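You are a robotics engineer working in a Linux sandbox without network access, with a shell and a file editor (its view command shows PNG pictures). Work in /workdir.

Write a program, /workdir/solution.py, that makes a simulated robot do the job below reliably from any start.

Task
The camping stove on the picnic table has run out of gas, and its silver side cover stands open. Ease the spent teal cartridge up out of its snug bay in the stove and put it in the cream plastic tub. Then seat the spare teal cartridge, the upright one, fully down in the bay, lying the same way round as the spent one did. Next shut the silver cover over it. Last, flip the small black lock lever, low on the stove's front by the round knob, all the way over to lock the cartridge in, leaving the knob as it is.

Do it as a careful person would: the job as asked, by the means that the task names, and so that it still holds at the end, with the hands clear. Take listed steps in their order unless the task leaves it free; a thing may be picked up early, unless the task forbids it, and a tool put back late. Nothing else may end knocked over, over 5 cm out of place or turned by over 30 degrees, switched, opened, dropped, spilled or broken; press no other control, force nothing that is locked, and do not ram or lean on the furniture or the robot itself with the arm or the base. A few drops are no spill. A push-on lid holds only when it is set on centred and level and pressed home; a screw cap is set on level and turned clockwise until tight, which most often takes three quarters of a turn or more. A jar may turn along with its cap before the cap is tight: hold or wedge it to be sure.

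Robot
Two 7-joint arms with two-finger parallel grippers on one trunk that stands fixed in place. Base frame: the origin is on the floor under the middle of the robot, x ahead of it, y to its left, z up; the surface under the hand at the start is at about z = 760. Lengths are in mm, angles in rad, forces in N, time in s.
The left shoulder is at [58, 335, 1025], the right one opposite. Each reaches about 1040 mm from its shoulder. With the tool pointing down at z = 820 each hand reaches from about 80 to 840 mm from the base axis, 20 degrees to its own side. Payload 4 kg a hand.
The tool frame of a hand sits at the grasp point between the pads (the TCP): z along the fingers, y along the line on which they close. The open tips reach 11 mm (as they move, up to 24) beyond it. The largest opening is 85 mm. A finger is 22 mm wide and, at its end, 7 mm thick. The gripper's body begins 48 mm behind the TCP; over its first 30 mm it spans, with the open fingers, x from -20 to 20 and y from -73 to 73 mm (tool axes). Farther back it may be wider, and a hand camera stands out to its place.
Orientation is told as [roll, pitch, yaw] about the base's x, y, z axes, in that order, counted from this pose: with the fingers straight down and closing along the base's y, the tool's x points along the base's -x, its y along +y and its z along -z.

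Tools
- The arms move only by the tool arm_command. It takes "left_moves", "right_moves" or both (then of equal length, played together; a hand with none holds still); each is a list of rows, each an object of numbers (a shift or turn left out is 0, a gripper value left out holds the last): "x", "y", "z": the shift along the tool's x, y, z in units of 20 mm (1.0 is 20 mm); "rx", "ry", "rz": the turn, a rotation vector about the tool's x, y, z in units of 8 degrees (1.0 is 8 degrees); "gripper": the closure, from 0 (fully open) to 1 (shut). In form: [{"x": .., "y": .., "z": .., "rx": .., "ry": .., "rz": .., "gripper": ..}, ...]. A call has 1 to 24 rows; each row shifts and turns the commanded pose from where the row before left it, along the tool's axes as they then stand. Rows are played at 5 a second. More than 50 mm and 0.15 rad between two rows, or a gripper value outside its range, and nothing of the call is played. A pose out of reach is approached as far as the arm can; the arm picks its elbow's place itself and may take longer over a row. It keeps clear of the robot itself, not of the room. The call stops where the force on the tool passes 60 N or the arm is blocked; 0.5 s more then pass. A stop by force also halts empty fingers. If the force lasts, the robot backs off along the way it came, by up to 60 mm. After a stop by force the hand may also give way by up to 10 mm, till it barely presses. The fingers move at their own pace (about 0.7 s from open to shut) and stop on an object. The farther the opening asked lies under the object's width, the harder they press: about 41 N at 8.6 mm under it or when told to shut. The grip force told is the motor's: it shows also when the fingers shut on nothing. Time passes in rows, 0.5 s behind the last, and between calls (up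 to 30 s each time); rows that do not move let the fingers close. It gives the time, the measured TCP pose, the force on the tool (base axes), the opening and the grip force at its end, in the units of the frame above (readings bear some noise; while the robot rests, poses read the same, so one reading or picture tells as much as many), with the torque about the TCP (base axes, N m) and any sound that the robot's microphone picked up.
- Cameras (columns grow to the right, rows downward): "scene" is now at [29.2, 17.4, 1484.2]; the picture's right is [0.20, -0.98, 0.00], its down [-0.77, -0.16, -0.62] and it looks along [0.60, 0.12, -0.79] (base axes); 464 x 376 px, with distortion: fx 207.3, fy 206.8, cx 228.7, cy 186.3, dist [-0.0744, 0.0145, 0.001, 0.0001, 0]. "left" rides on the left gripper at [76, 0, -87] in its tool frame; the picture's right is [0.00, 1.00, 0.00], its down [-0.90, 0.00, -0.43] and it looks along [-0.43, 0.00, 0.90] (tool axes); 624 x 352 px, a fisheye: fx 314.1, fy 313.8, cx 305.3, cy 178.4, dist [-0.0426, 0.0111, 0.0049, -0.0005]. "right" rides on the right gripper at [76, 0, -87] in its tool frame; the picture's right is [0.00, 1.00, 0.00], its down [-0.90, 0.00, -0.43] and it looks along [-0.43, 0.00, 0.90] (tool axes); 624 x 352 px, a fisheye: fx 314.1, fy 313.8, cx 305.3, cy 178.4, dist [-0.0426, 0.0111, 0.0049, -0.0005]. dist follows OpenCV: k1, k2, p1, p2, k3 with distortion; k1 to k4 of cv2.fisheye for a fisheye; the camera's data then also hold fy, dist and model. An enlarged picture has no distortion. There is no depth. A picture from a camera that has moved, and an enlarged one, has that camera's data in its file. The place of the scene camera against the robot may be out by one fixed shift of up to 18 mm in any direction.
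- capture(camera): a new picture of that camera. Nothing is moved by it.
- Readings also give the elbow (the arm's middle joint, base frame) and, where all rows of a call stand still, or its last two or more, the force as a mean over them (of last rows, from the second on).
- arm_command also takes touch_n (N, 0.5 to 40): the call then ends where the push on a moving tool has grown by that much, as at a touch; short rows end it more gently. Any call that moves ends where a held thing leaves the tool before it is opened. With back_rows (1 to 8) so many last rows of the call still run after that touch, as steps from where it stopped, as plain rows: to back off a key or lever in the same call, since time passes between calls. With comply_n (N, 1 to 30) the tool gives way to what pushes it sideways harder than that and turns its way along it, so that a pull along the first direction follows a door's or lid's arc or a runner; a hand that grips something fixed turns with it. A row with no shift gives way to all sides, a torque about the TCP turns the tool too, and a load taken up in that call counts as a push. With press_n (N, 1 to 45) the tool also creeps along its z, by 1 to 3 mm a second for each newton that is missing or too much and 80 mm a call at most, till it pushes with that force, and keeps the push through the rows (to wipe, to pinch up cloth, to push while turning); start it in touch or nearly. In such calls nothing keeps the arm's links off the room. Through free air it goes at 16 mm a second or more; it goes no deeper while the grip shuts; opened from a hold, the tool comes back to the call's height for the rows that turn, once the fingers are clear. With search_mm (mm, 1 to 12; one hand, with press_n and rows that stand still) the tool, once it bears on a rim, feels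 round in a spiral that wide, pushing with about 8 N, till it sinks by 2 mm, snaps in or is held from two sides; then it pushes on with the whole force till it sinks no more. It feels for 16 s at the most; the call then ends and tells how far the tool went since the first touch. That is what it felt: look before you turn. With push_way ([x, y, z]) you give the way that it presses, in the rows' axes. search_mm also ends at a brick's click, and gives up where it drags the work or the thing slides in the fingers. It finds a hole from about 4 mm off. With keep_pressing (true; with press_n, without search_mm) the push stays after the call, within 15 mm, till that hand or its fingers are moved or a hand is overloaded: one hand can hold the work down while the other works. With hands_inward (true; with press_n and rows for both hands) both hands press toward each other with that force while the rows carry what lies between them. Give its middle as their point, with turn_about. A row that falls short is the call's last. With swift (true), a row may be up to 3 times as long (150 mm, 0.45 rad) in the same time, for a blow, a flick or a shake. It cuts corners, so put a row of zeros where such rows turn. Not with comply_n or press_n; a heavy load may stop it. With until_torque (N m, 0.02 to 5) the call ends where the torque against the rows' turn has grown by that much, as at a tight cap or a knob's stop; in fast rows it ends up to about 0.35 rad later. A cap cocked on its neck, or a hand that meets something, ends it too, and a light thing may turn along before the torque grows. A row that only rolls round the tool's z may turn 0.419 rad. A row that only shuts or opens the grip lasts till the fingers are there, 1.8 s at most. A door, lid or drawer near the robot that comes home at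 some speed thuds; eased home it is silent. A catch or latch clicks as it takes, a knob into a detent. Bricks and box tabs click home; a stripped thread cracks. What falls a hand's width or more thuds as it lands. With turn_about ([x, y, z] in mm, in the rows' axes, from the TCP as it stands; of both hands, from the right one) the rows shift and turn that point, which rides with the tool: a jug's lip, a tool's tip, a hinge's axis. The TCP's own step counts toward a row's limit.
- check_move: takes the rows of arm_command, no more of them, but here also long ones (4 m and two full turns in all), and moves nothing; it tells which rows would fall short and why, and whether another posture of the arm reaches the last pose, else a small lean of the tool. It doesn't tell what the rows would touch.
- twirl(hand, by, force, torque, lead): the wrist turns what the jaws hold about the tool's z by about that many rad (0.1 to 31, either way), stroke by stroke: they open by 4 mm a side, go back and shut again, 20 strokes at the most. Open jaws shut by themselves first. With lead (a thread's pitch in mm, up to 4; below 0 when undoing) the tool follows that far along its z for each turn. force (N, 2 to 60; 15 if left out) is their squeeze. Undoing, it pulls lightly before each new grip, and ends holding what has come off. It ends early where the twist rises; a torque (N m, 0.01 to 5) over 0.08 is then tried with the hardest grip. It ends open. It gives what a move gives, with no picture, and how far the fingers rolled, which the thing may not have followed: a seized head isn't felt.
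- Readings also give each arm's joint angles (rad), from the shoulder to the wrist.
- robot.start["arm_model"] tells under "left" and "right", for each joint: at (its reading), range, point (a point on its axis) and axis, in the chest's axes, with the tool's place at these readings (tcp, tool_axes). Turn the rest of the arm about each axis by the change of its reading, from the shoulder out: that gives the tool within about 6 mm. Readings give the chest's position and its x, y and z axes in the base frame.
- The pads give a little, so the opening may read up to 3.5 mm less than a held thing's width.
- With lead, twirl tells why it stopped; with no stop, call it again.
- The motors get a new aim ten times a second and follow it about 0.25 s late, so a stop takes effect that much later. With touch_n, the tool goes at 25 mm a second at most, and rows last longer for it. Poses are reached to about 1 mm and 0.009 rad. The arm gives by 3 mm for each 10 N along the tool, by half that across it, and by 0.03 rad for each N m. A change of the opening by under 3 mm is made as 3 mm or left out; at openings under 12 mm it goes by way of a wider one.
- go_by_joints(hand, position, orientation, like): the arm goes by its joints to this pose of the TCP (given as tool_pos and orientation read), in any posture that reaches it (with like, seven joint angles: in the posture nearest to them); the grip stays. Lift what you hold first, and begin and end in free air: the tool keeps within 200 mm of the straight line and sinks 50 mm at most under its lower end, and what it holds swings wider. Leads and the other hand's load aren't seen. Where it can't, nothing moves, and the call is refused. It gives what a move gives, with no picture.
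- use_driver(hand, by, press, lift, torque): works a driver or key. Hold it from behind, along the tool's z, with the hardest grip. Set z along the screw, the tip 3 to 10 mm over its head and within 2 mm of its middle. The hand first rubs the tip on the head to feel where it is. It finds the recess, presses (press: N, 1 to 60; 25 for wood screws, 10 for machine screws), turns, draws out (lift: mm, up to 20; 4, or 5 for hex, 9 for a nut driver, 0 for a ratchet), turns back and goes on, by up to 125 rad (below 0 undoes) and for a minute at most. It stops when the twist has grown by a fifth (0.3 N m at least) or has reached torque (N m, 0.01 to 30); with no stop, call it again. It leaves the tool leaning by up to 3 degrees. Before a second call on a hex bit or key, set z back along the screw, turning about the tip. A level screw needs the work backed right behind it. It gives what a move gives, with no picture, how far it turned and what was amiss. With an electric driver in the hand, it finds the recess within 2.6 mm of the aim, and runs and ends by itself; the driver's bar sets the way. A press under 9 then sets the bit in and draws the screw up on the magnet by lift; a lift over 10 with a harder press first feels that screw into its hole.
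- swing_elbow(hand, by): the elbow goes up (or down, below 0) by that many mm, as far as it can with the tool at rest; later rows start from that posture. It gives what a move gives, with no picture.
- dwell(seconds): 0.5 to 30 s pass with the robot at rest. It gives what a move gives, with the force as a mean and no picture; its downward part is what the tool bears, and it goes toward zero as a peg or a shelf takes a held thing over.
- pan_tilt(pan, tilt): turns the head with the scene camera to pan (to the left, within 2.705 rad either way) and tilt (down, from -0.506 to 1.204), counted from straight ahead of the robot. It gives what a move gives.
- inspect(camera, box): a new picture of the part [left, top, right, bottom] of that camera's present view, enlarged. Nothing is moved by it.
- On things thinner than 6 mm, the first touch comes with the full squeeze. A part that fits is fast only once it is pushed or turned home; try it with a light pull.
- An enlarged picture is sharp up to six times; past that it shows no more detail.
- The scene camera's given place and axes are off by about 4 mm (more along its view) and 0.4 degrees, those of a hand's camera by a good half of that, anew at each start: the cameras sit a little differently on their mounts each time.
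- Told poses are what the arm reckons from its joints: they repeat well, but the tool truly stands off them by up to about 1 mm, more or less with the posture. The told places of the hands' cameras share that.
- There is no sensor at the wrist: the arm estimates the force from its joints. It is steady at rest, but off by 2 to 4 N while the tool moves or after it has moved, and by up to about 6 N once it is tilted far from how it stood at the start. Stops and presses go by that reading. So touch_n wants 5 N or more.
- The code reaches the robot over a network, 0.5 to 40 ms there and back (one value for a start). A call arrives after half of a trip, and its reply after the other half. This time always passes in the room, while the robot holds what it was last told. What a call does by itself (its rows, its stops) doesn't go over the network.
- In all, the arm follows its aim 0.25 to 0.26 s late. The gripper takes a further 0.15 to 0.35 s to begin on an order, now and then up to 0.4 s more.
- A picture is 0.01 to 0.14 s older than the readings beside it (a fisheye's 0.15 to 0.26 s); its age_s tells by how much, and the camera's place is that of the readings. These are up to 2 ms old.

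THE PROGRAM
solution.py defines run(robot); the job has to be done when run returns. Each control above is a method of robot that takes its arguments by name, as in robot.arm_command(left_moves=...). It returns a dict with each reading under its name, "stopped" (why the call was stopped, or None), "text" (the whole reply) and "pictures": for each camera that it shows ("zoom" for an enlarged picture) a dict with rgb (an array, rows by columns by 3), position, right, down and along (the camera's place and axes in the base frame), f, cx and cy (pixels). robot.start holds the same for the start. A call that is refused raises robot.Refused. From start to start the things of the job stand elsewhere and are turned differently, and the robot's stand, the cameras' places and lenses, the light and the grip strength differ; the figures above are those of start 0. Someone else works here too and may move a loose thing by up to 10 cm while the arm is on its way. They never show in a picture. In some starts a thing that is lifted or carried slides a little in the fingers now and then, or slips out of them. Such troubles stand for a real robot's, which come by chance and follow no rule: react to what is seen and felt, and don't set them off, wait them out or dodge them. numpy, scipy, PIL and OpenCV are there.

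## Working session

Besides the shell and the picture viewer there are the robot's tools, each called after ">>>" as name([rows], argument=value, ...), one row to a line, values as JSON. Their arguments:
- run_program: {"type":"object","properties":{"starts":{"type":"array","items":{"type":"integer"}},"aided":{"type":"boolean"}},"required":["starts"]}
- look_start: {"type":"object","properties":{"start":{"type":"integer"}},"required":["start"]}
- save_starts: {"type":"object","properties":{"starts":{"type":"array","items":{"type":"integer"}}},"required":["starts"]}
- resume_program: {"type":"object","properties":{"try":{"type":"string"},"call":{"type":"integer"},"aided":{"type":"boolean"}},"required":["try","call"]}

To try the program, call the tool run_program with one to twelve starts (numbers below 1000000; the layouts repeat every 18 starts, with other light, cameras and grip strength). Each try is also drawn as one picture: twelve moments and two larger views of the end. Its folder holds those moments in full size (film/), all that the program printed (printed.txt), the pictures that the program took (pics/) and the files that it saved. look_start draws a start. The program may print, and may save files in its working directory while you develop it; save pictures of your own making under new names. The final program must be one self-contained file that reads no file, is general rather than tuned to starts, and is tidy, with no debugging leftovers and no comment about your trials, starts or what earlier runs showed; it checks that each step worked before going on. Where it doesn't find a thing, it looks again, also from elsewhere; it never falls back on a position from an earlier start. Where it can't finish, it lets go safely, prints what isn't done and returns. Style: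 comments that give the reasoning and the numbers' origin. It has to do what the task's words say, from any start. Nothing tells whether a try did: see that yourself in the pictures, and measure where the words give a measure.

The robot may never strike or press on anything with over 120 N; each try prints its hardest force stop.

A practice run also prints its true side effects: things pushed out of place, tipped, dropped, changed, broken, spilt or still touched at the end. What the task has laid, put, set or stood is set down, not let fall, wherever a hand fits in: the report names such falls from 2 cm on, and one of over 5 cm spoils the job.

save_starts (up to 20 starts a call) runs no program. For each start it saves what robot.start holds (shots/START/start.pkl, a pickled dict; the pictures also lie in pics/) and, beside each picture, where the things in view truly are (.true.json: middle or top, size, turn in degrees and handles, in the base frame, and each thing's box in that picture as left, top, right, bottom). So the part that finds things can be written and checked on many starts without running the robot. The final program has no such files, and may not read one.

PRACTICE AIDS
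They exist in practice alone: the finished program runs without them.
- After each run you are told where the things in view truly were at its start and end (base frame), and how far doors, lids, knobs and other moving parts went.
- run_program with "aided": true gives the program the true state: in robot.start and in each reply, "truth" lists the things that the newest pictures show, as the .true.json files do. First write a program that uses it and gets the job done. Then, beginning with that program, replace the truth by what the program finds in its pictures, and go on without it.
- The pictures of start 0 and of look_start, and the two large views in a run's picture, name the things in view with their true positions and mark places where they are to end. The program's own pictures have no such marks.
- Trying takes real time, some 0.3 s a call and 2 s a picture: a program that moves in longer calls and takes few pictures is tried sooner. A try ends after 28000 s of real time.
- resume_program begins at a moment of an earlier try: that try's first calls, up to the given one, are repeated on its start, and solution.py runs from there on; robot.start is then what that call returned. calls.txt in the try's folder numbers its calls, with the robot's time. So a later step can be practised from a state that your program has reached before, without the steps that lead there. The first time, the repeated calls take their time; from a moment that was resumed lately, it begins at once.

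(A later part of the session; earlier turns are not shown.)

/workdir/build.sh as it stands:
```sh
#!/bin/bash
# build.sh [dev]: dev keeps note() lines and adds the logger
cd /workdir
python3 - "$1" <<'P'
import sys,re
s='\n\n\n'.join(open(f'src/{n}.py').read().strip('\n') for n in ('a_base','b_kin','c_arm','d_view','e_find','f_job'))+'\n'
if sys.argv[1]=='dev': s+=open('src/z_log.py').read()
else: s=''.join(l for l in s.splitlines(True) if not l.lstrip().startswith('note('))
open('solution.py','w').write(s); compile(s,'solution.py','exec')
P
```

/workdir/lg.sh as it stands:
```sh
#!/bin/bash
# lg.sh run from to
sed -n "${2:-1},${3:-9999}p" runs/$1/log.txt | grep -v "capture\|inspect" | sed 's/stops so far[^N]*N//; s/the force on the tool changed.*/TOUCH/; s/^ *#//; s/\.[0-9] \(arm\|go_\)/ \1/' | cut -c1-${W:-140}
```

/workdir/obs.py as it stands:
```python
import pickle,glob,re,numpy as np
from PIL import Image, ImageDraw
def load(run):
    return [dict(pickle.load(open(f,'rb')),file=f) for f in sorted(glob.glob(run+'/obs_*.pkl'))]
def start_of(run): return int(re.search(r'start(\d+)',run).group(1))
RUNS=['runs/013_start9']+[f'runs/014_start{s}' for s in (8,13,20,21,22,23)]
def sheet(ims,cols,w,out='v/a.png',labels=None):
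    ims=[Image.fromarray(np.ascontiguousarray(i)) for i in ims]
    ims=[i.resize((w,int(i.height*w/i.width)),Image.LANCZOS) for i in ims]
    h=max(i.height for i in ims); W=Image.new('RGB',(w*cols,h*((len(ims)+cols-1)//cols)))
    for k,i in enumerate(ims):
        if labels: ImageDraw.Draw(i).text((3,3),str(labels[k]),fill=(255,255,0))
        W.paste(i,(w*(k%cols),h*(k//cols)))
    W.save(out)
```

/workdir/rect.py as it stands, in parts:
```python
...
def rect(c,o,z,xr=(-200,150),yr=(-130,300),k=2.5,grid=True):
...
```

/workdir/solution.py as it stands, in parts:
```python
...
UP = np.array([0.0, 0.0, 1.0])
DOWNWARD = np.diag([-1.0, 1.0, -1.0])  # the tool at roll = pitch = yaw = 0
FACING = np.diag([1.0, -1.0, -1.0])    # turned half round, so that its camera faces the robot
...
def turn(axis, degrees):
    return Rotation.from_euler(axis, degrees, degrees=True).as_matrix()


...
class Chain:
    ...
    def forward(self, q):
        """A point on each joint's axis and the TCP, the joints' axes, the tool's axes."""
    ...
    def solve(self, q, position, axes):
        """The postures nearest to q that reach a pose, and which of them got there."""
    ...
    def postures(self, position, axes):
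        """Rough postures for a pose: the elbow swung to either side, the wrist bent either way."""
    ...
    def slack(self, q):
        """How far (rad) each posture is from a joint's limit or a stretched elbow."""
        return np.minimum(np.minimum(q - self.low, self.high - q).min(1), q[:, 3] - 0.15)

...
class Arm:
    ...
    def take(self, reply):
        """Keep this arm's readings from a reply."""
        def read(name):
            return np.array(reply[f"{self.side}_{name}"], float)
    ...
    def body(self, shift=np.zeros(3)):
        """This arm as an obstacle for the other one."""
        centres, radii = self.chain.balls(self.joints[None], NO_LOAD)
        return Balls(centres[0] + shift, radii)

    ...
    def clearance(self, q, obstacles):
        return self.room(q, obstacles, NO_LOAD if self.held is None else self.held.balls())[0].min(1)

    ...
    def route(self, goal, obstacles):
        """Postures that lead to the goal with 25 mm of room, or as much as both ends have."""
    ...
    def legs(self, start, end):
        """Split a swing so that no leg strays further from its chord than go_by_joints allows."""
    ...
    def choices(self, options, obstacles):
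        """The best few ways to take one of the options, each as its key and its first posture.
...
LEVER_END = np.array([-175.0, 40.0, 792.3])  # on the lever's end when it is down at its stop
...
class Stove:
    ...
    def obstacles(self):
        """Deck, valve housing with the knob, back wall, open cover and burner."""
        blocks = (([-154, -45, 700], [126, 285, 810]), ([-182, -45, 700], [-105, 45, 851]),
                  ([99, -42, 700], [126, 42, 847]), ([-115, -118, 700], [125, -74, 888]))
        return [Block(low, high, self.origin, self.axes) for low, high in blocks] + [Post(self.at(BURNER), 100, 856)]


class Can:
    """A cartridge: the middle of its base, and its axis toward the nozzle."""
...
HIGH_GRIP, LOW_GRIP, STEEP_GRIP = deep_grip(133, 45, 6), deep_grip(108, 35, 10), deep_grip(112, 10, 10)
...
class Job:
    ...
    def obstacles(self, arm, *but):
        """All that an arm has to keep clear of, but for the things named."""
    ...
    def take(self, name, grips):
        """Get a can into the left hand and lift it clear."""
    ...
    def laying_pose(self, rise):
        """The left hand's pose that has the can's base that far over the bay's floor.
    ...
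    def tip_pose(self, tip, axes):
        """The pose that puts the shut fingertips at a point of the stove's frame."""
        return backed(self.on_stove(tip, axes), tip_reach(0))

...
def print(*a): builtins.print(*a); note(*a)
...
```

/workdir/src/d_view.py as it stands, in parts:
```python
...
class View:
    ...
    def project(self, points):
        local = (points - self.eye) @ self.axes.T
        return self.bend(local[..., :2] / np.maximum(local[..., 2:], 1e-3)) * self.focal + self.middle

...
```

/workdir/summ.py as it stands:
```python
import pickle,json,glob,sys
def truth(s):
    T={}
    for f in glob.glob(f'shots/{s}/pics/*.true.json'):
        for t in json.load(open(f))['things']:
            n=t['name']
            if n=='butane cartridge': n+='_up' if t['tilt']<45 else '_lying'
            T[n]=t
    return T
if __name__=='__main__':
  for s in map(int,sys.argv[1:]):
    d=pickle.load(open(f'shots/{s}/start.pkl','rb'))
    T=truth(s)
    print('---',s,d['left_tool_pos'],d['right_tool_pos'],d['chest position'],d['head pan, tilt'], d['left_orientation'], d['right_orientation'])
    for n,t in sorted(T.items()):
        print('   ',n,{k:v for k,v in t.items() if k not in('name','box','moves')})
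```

```bash
cd /workdir && cat t_reach.py; ./lg.sh 023_start24 1 62
```

```text
src=open('solution.py').read().split('# ---- development')[0]; exec(src); note=lambda *a:0
import pickle,time,rect
from summ import truth
np.set_printoptions(precision=2,suppress=True,linewidth=160)
class Fake:
    Refused=KeyError
def fake_swing(self,corners):
    self.n=len(corners); self.joints=corners[-1]; p,_,t=self.chain.forward(self.joints[None]); self.position,self.axes=p[0,7],t[0]
Arm.swing=fake_swing
def goto(arm,pose):
    q,ok=arm.chain.solve(arm.joints[None],*pose); q,ok=arm.chain.solve(q,*pose); fake_swing(arm,q); return f'{arm.chain.slack(q)[0]:.1f}'+('' if ok[0] else '!')
def tr(arm,opt,ob,way=()):
    try: k=arm.travel(opt,ob,way); return k,f'{k}/{arm.chain.slack(arm.joints[None])[0]:.1f}/{arm.n} '
    except Setback: return list(opt)[0],'NONE '
for s in range(18):
    rb=Fake(); rb.start=pickle.load(open(f'shots/{s}/start.pkl','rb')); T=truth(s); o=rect.bay(s); t0=time.time()
    J=Job(rb); L,R=J.left,J.right; J.park(L,R); J.stove=Stove(*o[:2],0); J.tub=np.array(T['mixing tub']['centre'])*[1,1,0]; J.pot=o+[268,221,0]; J.surveyed=True
    J.cans=dict(spent=Can(o+[88,-5,809],[-1,0,0]),spare=Can(np.array(T['butane cartridge_up']['centre'])-91*UP,UP))
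    out=f'{s:2d} '
    for v in (FRONT_VIEW,BACK_VIEW): out+=tr(R,{0:[J.on_stove(*v)]},J.obstacles(R))[1]
    ax=turn('x',-5)@FACING; out+=goto(R,(o+[0,-3,830],ax))
    lifted=J.cans['spent'].moved(45*UP); opt=J.grasp_options(lifted,TUB_GRIPS[0],50)
    k,m=tr(L,opt,J.obstacles(L,'spent','arm')+[R.body(45*UP)],[R.body(),J.cans['spent'].obstacle()]); out+=' HO '+m
    goto(L,opt[k][1]); L.held=TUB_GRIPS[0]; goto(R,(o+[0,-3,975],ax))
    out+=tr(R,{0:[J.on_stove(*SIDE_VIEW)]},J.obstacles(R,'spent')+[lifted.obstacle()])[1]; goto(L,(L.position+110*UP,L.axes))
    opt={a:[J.upright_pose(J.tub,z,a) for z in (935,764)] for a in range(-180,180,15)}
    k,m=tr(L,opt,J.obstacles(L,'spent','tub'),J.obstacles(L,'spent')); out+='TUB '+m
    goto(L,backed(opt[k][1],90)); L.held=None; J.cans['spent']=Can(J.tub+764*UP,UP); J.park(L,R)
    opt=J.grasp_options(J.cans['spare'],BAY_GRIPS[0],170); k,m=tr(L,opt,J.obstacles(L,'spare'),[J.cans['spare'].obstacle()]); out+='SP '+m
    goto(L,(opt[k][1][0]+110*UP,opt[k][1][1])); L.held=BAY_GRIPS[0]
    out+=tr(R,{0:[J.on_stove(*SIDE_VIEW)]},J.obstacles(R,'spare'))[1]
    out+='LAY '+tr(L,{0:[J.laying_pose(120),J.laying_pose(0)]},J.obstacles(L,'spare','stove'),J.stove.obstacles())[1]
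    L.held=None; J.cans['spare']=Can(o+[88,-5,809],[-1,0,0]); J.park(L)
    out+=tr(R,{0:[J.on_stove(*BACK_VIEW)]},J.obstacles(R))[1]+'COV '+goto(R,J.tip_pose(HINGE+[0,-100,45],FACING))+' '+goto(R,J.tip_pose(COVER_PRESS,FACING))+' '
    out+=tr(R,{0:[J.on_stove(*FRONT_VIEW)]},J.obstacles(R))[1]+'LEV '+goto(R,J.tip_pose(LEVER_PRESS,turn('y',-15)@DOWNWARD))
    print(out,f'{time.time()-t0:.0f}s')
1 3 go_ l 330.1 620.0 1150.0 o 0 0 90 F 0.6 -0.4 0.5 gap 85.3 0
     TRUE car[504, -127, 809] y-90 t90 tub[433, 353, 823] y52 t0 car[702, 325, 851] y94 t0 sto[493, -2, 807] y-90 t0
2 6 go_ r 329.2 -620.3 1149.9 o 0 0 -90 F 0.0 -1.2 1.3 gap 85.3 0
6 11 go_ r 482.5 -130.1 1010.2 o 0 0 0 F -0.5 0.6 1.0 gap 85.3 0
stove [-26.97   8.71  -0.39] 0.44 151
9 18 go_ r 579.3 -203.2 1070.4 o 17 2 -118 F -0.1 -1.1 0.1 gap 85.3 0
10 22 go_ r 531.2 -122.0 1009.7 o 0 0 180 F 0.9 1.0 2.0 gap 85.3 0
stove [1.85 0.29 0.38] 0.54 151
stove [-0.14 -0.04 -0.06] 0.54 151
bay [106.41  -4.02 809.  ] 0.57
near [(array([655.06, 233.69, 824.5 ]), array([-0.42,  0.37, -0.83]), np.float64(0.26))]
tub [443.47 352.86   0.  ] 1.0
stove [-0.38 -0.04 -0.09] 0.53 151
bay [106.83  -3.91 809.  ] 0.53
near [(array([651.74, 215.9 , 838.74]), array([-0.41,  0.39, -0.82]), np.float64(0.29))]
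located spent [ 523.29 -125.54  809.  ] [-1.  0.  0.]
17 28 arm r 525.8 -124.4 874.8 o 5 0 180 F 0.2 0.5 0.6 gap 85.3 0
18 30 arm r 525.7 -124.3 839.9 o 5 0 180 F 0.5 -0.8 0.7 gap 85.3 0
19 31 arm r 525.8 -124.3 840.1 o 5 0 180 F 0.0 -1.1 -0.1 gap 69.1 0
20 33 arm r 526.6 -123.3 829.5 o 4 0 180 F -1.9 -1.6 7.9 gap 69.9 1
pinch 0 [ 0.31  1.52 -0.16]
21 35 arm r 526.8 -123.2 831.4 o 5 0 -180 F -1.2 -3.8 12.0 gap 64.0 42
     TRUE car[504, -125, 809] y-90 t90 in r[-23, 0, 22]
22 38 go_ l 516.3 418.1 1034.8 o 3 -21 56 F -0.3 1.8 -0.1 gap 85.3 0
     TRUE car[505, -125, 809] y-89 t90 in r[-22, 0, 22]
23 40 go_ l 439.1 11.3 938.1 o -9 -28 7 F 0.5 0.0 1.3 gap 85.3 0
     TRUE car[505, -124, 809] y-89 t90 in r[-22, -1, 23]
24 43 go_ l 432.0 -116.6 908.3 o -17 -32 12 F -0.4 -0.1 0.5 gap 85.3 0
25 46 arm r 510.3 -123.2 869.7 o 5 -12 180 F 1.7 2.1 -2.2 gap 63.7 39
     TRUE car[488, -126, 836] y-85 t106 in r[-15, 0, 38]
26 48 arm l 460.7 -125.1 867.5 o -17 -32 12 F -1.1 -0.5 0.3 gap 85.3 0
     TRUE car[487, -126, 835] y-85 t106 in r[-15, 0, 39]
27 50 arm l 460.1 -119.1 877.7 o -16 -32 12 F -2.1 1.5 3.1 gap 0.0 33  the held thing left the tool; the commanded pose is now the measured 
     TRUE car[494, -132, 830] y-85 t110 in r[-13, 0, 42] sto[493, -6, 807] y-89 t0
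28 52 arm l 460.2 -119.1 878.0 o -16 -32 12 F -0.3 -1.4 0.5 gap 85.3 0
     TRUE car[494, -131, 830] y-84 t111 in r[-12, 0, 42]
29 54 arm l 415.6 -105.7 943.2 o -16 -32 12 F 0.1 -0.7 -0.1 gap 85.3 0
30 56 arm r 511.1 -128.2 840.0 o 5 0 179 F -0.2 0.0 -1.3 gap 59.1 38  TOUCH
     TRUE car[489, -130, 809] y-91 t90 in r[-22, -1, 31]
31 57 arm r 511.1 -128.1 840.2 o 5 0 179 F 0.1 -0.1 0.9 gap 85.3 0
Setback: the left hand missed the cartridge.
32 59 arm l 371.6 -92.4 1008.0 o -16 -32 12 F -0.3 -1.4 0.3 gap 85.3 0
33 60 arm r 510.7 -121.1 919.6 o 5 0 179 F 0.8 0.1 0.4 gap 85.3 0
34 62 go_ l 377.7 61.5 949.8 o 0 -15 47 F -0.3 0.4 0.6 gap 85.3 0
35 66 go_ l 329.6 620.6 1150.5 o 0 0 150 F 0.7 0.8 0.5 gap 85.3 0
36 68 go_ r 532.6 -122.2 1010.8 o 0 0 180 F -0.2 -0.5 -1.5 gap 85.3 0
stove [ 2.2  -3.79  0.94] 0.5 151
bay [ 91.64  -2.32 809.  ] 0.37
near [(array([656.09, 243.17, 814.73]), array([-0.47,  0.35, -0.81]), np.float64(0.32))]
39 73 go_ r 329.5 -620.2 1150.2 o 0 0 120 F 0.0 0.4 1.3 gap 85.3 0
tub [443.44 352.74   0.  ] 1.0
table [(array([715.18, 326.87, 851.  ]), array([0., 0., 1.]), np.float64(0.87)), (array([ 529.84, -129.51,  801.  ]), array([ 1.,  0., -0.])
42 78 go_ r 534.9 -124.6 1009.5 o 0 0 -179 F 0.7 -0.7 2.1 gap 85.3 0
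```

```bash
cd /workdir && cat > t_state.py <<'E'
src=open('solution.py').read().split('# ---- development')[0]; exec(src); note=lambda *a:0
import pickle,time,rect,warnings; warnings.simplefilter('ignore')
from summ import truth
np.set_printoptions(precision=2,suppress=True,linewidth=160)
class Fake:
    Refused=KeyError
def state(s,obsfile=None):
    rb=Fake(); rb.start=pickle.load(open(f'shots/{s}/start.pkl','rb')); T=truth(s); o=rect.bay(s)
    J=Job(rb); J.stove=Stove(*o[:2],0); J.tub=np.array(T['mixing tub']['centre'])*[1,1,0]; J.pot=o+[268,221,0]; J.surveyed=True
    J.cans=dict(spent=Can(o+[88,-5,809],[-1,0,0]),spare=Can(np.array(T['butane cartridge_up']['centre'])-91*UP,UP))
    J.spare_place=J.cans['spare'].base
    if obsfile:
        rd=dict(pickle.load(open(obsfile,'rb'))['rd'],stopped=None,text='')
        for a in (J.left,J.right): a.take(rd); a.aim=a.position,a.axes
    return J
E
cat > t1.py <<'E'
exec(open('t_state.py').read())
for f in ('062','065'):
    J=state(9,f'runs/023_start9/obs_{f}.pkl'); L,R=J.left,J.right
    J.cans['spent']=Can(J.tub+764*UP,UP); J.in_hand='spare'; L.held=LOW_GRIP
    print('L',L.joints,'R',R.joints,'\nlim',L.chain.low,L.chain.high)
    ob=J.obstacles(L,'stove')
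    for key,q in L.choices({0:[J.laying_pose(120),J.laying_pose(0)]},ob)[:3]:
        c=L.route(q,ob+J.stove.obstacles()); print('goal',q); 
        a=L.joints
        for k in c:
            for p in L.legs(a,k):
                P=L.chain.forward(p[None])[0][0]; print('   ',p,P[7],'clr',L.clearance(np.linspace(a,p,20),[R.body()]).min().round()); a=p
J=state(3,'runs/023_start3/obs_105.pkl'); R=J.right; ob=J.obstacles(R,'stove')
for base in (DOWNWARD,FACING):
  for lean in (15,10):
    poses=[J.tip_pose(LEVER_END+r*UP,turn('y',-lean)@base) for r in (110,0)]
    q=R.chain.postures(*poses[0]); q,ok=R.chain.solve(q,*poses[0]); q2,ok2=R.chain.solve(q,*poses[1])
    i=np.argsort(-np.minimum(R.chain.slack(q),R.chain.slack(q2)))[:2]
    print(lean,[(q2[k],R.chain.slack(q2)[k].round(2),R.clearance(q2,ob)[k].round()) for k in i])
E
python3 t1.py
```

```text
L [ 0.31  0.66  0.01  1.58 -1.75 -0.65  1.23] R [-0.56  0.79 -0.35  1.14 -0.5   1.51  0.38] 
lim [-3.05 -2.2  -3.05  0.03 -3.05 -2.04 -3.05] [3.05 2.2  3.05 2.53 3.05 2.04 3.05]
goal [ 0.84  0.89 -0.32  0.87 -2.49 -1.22 -1.19]
    [ 0.31  0.37 -0.21  1.48 -1.79 -0.77  0.75] [ 737.8   210.01 1211.77] clr 431.0
    [ 0.84  0.89 -0.32  0.87 -2.49 -1.22 -1.19] [ 551.65 -186.    957.23] clr 67.0
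goal [ 0.73  0.95 -0.63  0.87 -2.23 -1.31 -1.28]
    [ 0.25  0.68 -0.25  1.2  -1.7  -0.76  0.81] [ 850.67  209.1  1145.67] clr 412.0
    [ 0.73  0.95 -0.63  0.87 -2.23 -1.31 -1.28] [ 551.65 -186.    957.23] clr 65.0
goal [ 1.19  0.91  0.63  0.9  -0.19  1.14  2.35]
    [ 0.54  0.46  0.49  1.16 -1.07  0.29  1.71] [ 825.17  104.75 1344.56] clr 432.0
    [ 1.19  0.91  0.63  0.9  -0.19  1.14  2.35] [ 551.65 -186.    957.23] clr 45.0
L [ 0.26  0.41 -0.02  1.26 -1.81 -0.78  0.65] R [-0.56  0.79 -0.35  1.14 -0.5   1.51  0.38] 
lim [-3.05 -2.2  -3.05  0.03 -3.05 -2.04 -3.05] [3.05 2.2  3.05 2.53 3.05 2.04 3.05]
goal [ 0.84  0.89 -0.32  0.87 -2.49 -1.22 -1.19]
    [ 0.84  0.89 -0.32  0.87 -2.49 -1.22 -1.19] [ 551.65 -186.    957.23] clr 66.0
goal [ 0.73  0.95 -0.63  0.87 -2.23 -1.31 -1.28]
    [ 0.73  0.95 -0.63  0.87 -2.23 -1.31 -1.28] [ 551.65 -186.    957.23] clr 65.0
goal [ 0.66  1.02 -0.92  0.86 -1.98 -1.42 -1.35]
    [ 0.66  1.02 -0.92  0.86 -1.98 -1.42 -1.35] [ 551.65 -186.    957.23] clr 64.0
15 [(array([ 0.04,  0.9 , -1.41,  2.5 ,  1.43,  1.16,  0.66]), np.float64(0.03), np.float64(17.0)), (array([ 0.04,  1.11, -1.6 ,  2.5 ,  1.42,  1.44,  0.61]), np.float64(0.03), np.float64(17.0))]
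10 [(array([-0.06,  0.9 , -1.41,  2.44,  1.35,  1.09,  0.85]), np.float64(0.09), np.float64(26.0)), (array([-0.06,  1.12, -1.6 ,  2.44,  1.37,  1.37,  0.77]), np.float64(0.09), np.float64(26.0))]
15 [(array([ 0.04,  0.9 , -1.41,  2.5 ,  1.43,  1.16, -2.48]), np.float64(0.03), np.float64(41.0)), (array([ 0.04,  1.11, -1.6 ,  2.5 ,  1.42,  1.44, -2.53]), np.float64(0.03), np.float64(41.0))]
10 [(array([-0.06,  0.9 , -1.41,  2.44,  1.35,  1.09, -2.29]), np.float64(0.09), np.float64(41.0)), (array([-0.06,  1.12, -1.6 ,  2.44,  1.37,  1.37, -2.37]), np.float64(0.09), np.float64(41.0))]
```

```bash
cd /workdir && cat > t2.py <<'E'
exec(open('t_state.py').read())
J=state(9,'runs/023_start9/obs_065.pkl'); L,R=J.left,J.right
J.cans['spent']=Can(J.tub+764*UP,UP); J.in_hand='spare'; L.held=LOW_GRIP
ob=J.obstacles(L,'stove')
q=L.choices({0:[J.laying_pose(120),J.laying_pose(0)]},ob)[0][1]
def arg(p):
    P,_,t=L.chain.forward(p[None]); return dict(hand='left',position=P[0,7].round(1).tolist(),like=p.round(3).tolist(),orientation=Rotation.from_matrix(t[0]@DOWNWARD).as_euler('xyz').round(4).tolist())
A=[arg(L.joints+(q-L.joints)*s) for s in (1,.9,.8,.6,.4)]
open('solution.py','w').write(f'''
A={A}
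def run(robot):
    def go(a,tag):
        try: r=robot.go_by_joints(**a); print(tag,'ok',r['left_tool_pos'],r['left_joint angles'],r['stopped']); return True
        except robot.Refused as e: print(tag,'REF',e); return False
    for k,a in enumerate(A):
        if go(a,k): break
    for j in range(k-1,-1,-1):
        if not go(A[j],j):
            b=dict(A[j]); del b['like']
            if not go(b,str(j)+' nolike'): break
    r=robot.arm_command(right_moves=[dict(z=-1.5)]*3); print(r['right_tool_pos'])
    go(A[0],'after right back')
''')
E
python3 t2.py; cat solution.py | head -3 | cut -c1-400
```

```text
A=[{'hand': 'left', 'position': [551.6, -186.0, 957.2], 'like': [0.836, 0.895, -0.321, 0.874, -2.489, -1.221, -1.188], 'orientation': [-0.0, -0.4276, 0.0]}, {'hand': 'left', 'position': [604.7, -143.9, 988.6], 'like': [0.778, 0.846, -0.29, 0.913, -2.42, -1.178, -1.004], 'orientation': [0.1179, -0.5213, -0.179]}, {'hand': 'left', 'position': [652.1, -97.2, 1022.1], 'like': [0.72, 0.798, -0.26, 0.95
def run(robot):
```

>>> resume_program(try="runs/023_start9", call=63)

```text
start 9: the program ran to its end; ended at 126 s after 7 calls; force stops 0; side effects: cartridge is still touched; picture: runs/024_start9/film.png
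truly, at the start (base frame, mm): butane cartridge middle [572.0, -191.0, 809.0], turned -90.0 degrees; mixing tub middle [625.0, 498.0, 823.0], turned 52.0 degrees; butane cartridge middle [767.0, 310.0, 851.0], turned 65.0 degrees; cartridge bay top [575.0, -186.0, 776.0], turned -90.0 degrees; cartridge cover middle [576.0, -275.0, 847.0], turned to 115.0 degrees (shut 0.0, open 115.0); cartridge lock lever middle [407.0, -147.0, 802.0], turned to 0.0 degrees (shut 0.0, open 50.0); stove knob middle [412.0, -193.0, 816.0], turned to 0.0 degrees (shut 0.0, open 160.0); butane stove middle [561.0, -66.0, 807.0], turned -90.0 degrees; cartridge clamp middle [690.0, -186.0, 816.0], slid to 0.0 (shut 0.0, open 43.0)
truly, at the end (base frame, mm): butane cartridge middle [622.0, 495.0, 855.0], turned 51.0 degrees; mixing tub middle [625.0, 498.0, 823.0], turned 52.0 degrees; butane cartridge middle [571.0, -186.0, 943.0], turned -108.0 degrees; cartridge bay top [575.0, -186.0, 776.0], turned -90.0 degrees; cartridge cover middle [576.0, -275.0, 847.0], turned to 115.0 degrees (shut 0.0, open 115.0); cartridge lock lever middle [407.0, -147.0, 802.0], turned to 0.1 degrees (shut 0.0, open 50.0); cartridge clamp middle [690.0, -186.0, 816.0], slid to 0.1 (shut 0.0, open 43.0); stove knob middle [412.0, -193.0, 816.0], turned to 0.0 degrees (shut 0.0, open 160.0); butane stove middle [561.0, -66.0, 807.0], turned -90.0 degrees; pot lid middle [843.0, 35.0, 927.0], turned -135.0 degrees; camp pot middle [843.0, 35.0, 835.0], turned -45.0 degrees
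truly, parts that move: cartridge cover turns from 0 (shut) to 115 (open) degrees: 115 at the start, 115 to 115 on the way, 115 at the end; cartridge lock lever turns from 0 (shut) to 50 (open) degrees: 0 at the start, 0 to 0.1 on the way, 0.1 at the end; stove knob turns from 0 (shut) to 160 (open) degrees: 0 at the start, 0 to 0 on the way, 0 at the end; cartridge clamp slides from 0 (shut) to 43 (open) mm: 0 at the start, 0 to 0.1 on the way, 0.1 at the end
0 REF it found no way there; nothing moved
1 REF it found no way there; nothing moved
2 ok [652.3, -97.3, 1022.3] [0.712, 0.799, -0.279, 0.951, -2.335, -1.138, -0.82] None
1 ok [604.7, -144.4, 988.5] [0.777, 0.848, -0.3, 0.911, -2.41, -1.18, -1.007] None
0 ok [551.6, -186.0, 957.3] [0.836, 0.895, -0.323, 0.873, -2.487, -1.222, -1.192] None
[600.7, -399.6, 1073.7]
after right back ok [551.7, -185.9, 957.2] [0.836, 0.897, -0.323, 0.873, -2.487, -1.222, -1.192] None
```

```bash
cd /workdir; cat > t3.py <<'E'
import subprocess; subprocess.run(['./build.sh','dev'])
exec(open('t_state.py').read())
import obs
ims=[]
for run in ('023_start0','023_start7','023_start10','023_start3'):
    s=obs.start_of(run); x=[o for o in obs.load('runs/'+run) if o['camera']=='right'][-1]
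    v=View(x['pic']); st=Stove(*rect.bay(s)[:2],0)
    # rectify at z=851 in stove frame
    X,Y=np.meshgrid(np.arange(-210,140,1.0),np.arange(-70,80,1.0))
    P=st.origin+np.stack([X,Y,0*X+851.4],-1); px=v.project(P).astype(np.float32)
    im=cv2.remap(np.ascontiguousarray(x['pic']['rgb']),px[...,0],px[...,1],cv2.INTER_LINEAR)
    im=cv2.resize(im,None,fx=2,fy=2)
    for gx in range(-200,140,50): cv2.line(im,((gx+210)*2,0),((gx+210)*2,8),(255,0,0))
    for gy in range(-50,80,50): cv2.line(im,(0,(gy+70)*2),(8,(gy+70)*2),(255,0,0))
    ims.append(im)
ims+= [x['pic']['rgb']]
obs.sheet(ims,2,700)
E
python3 t3.py
```

```text
(no output)
```

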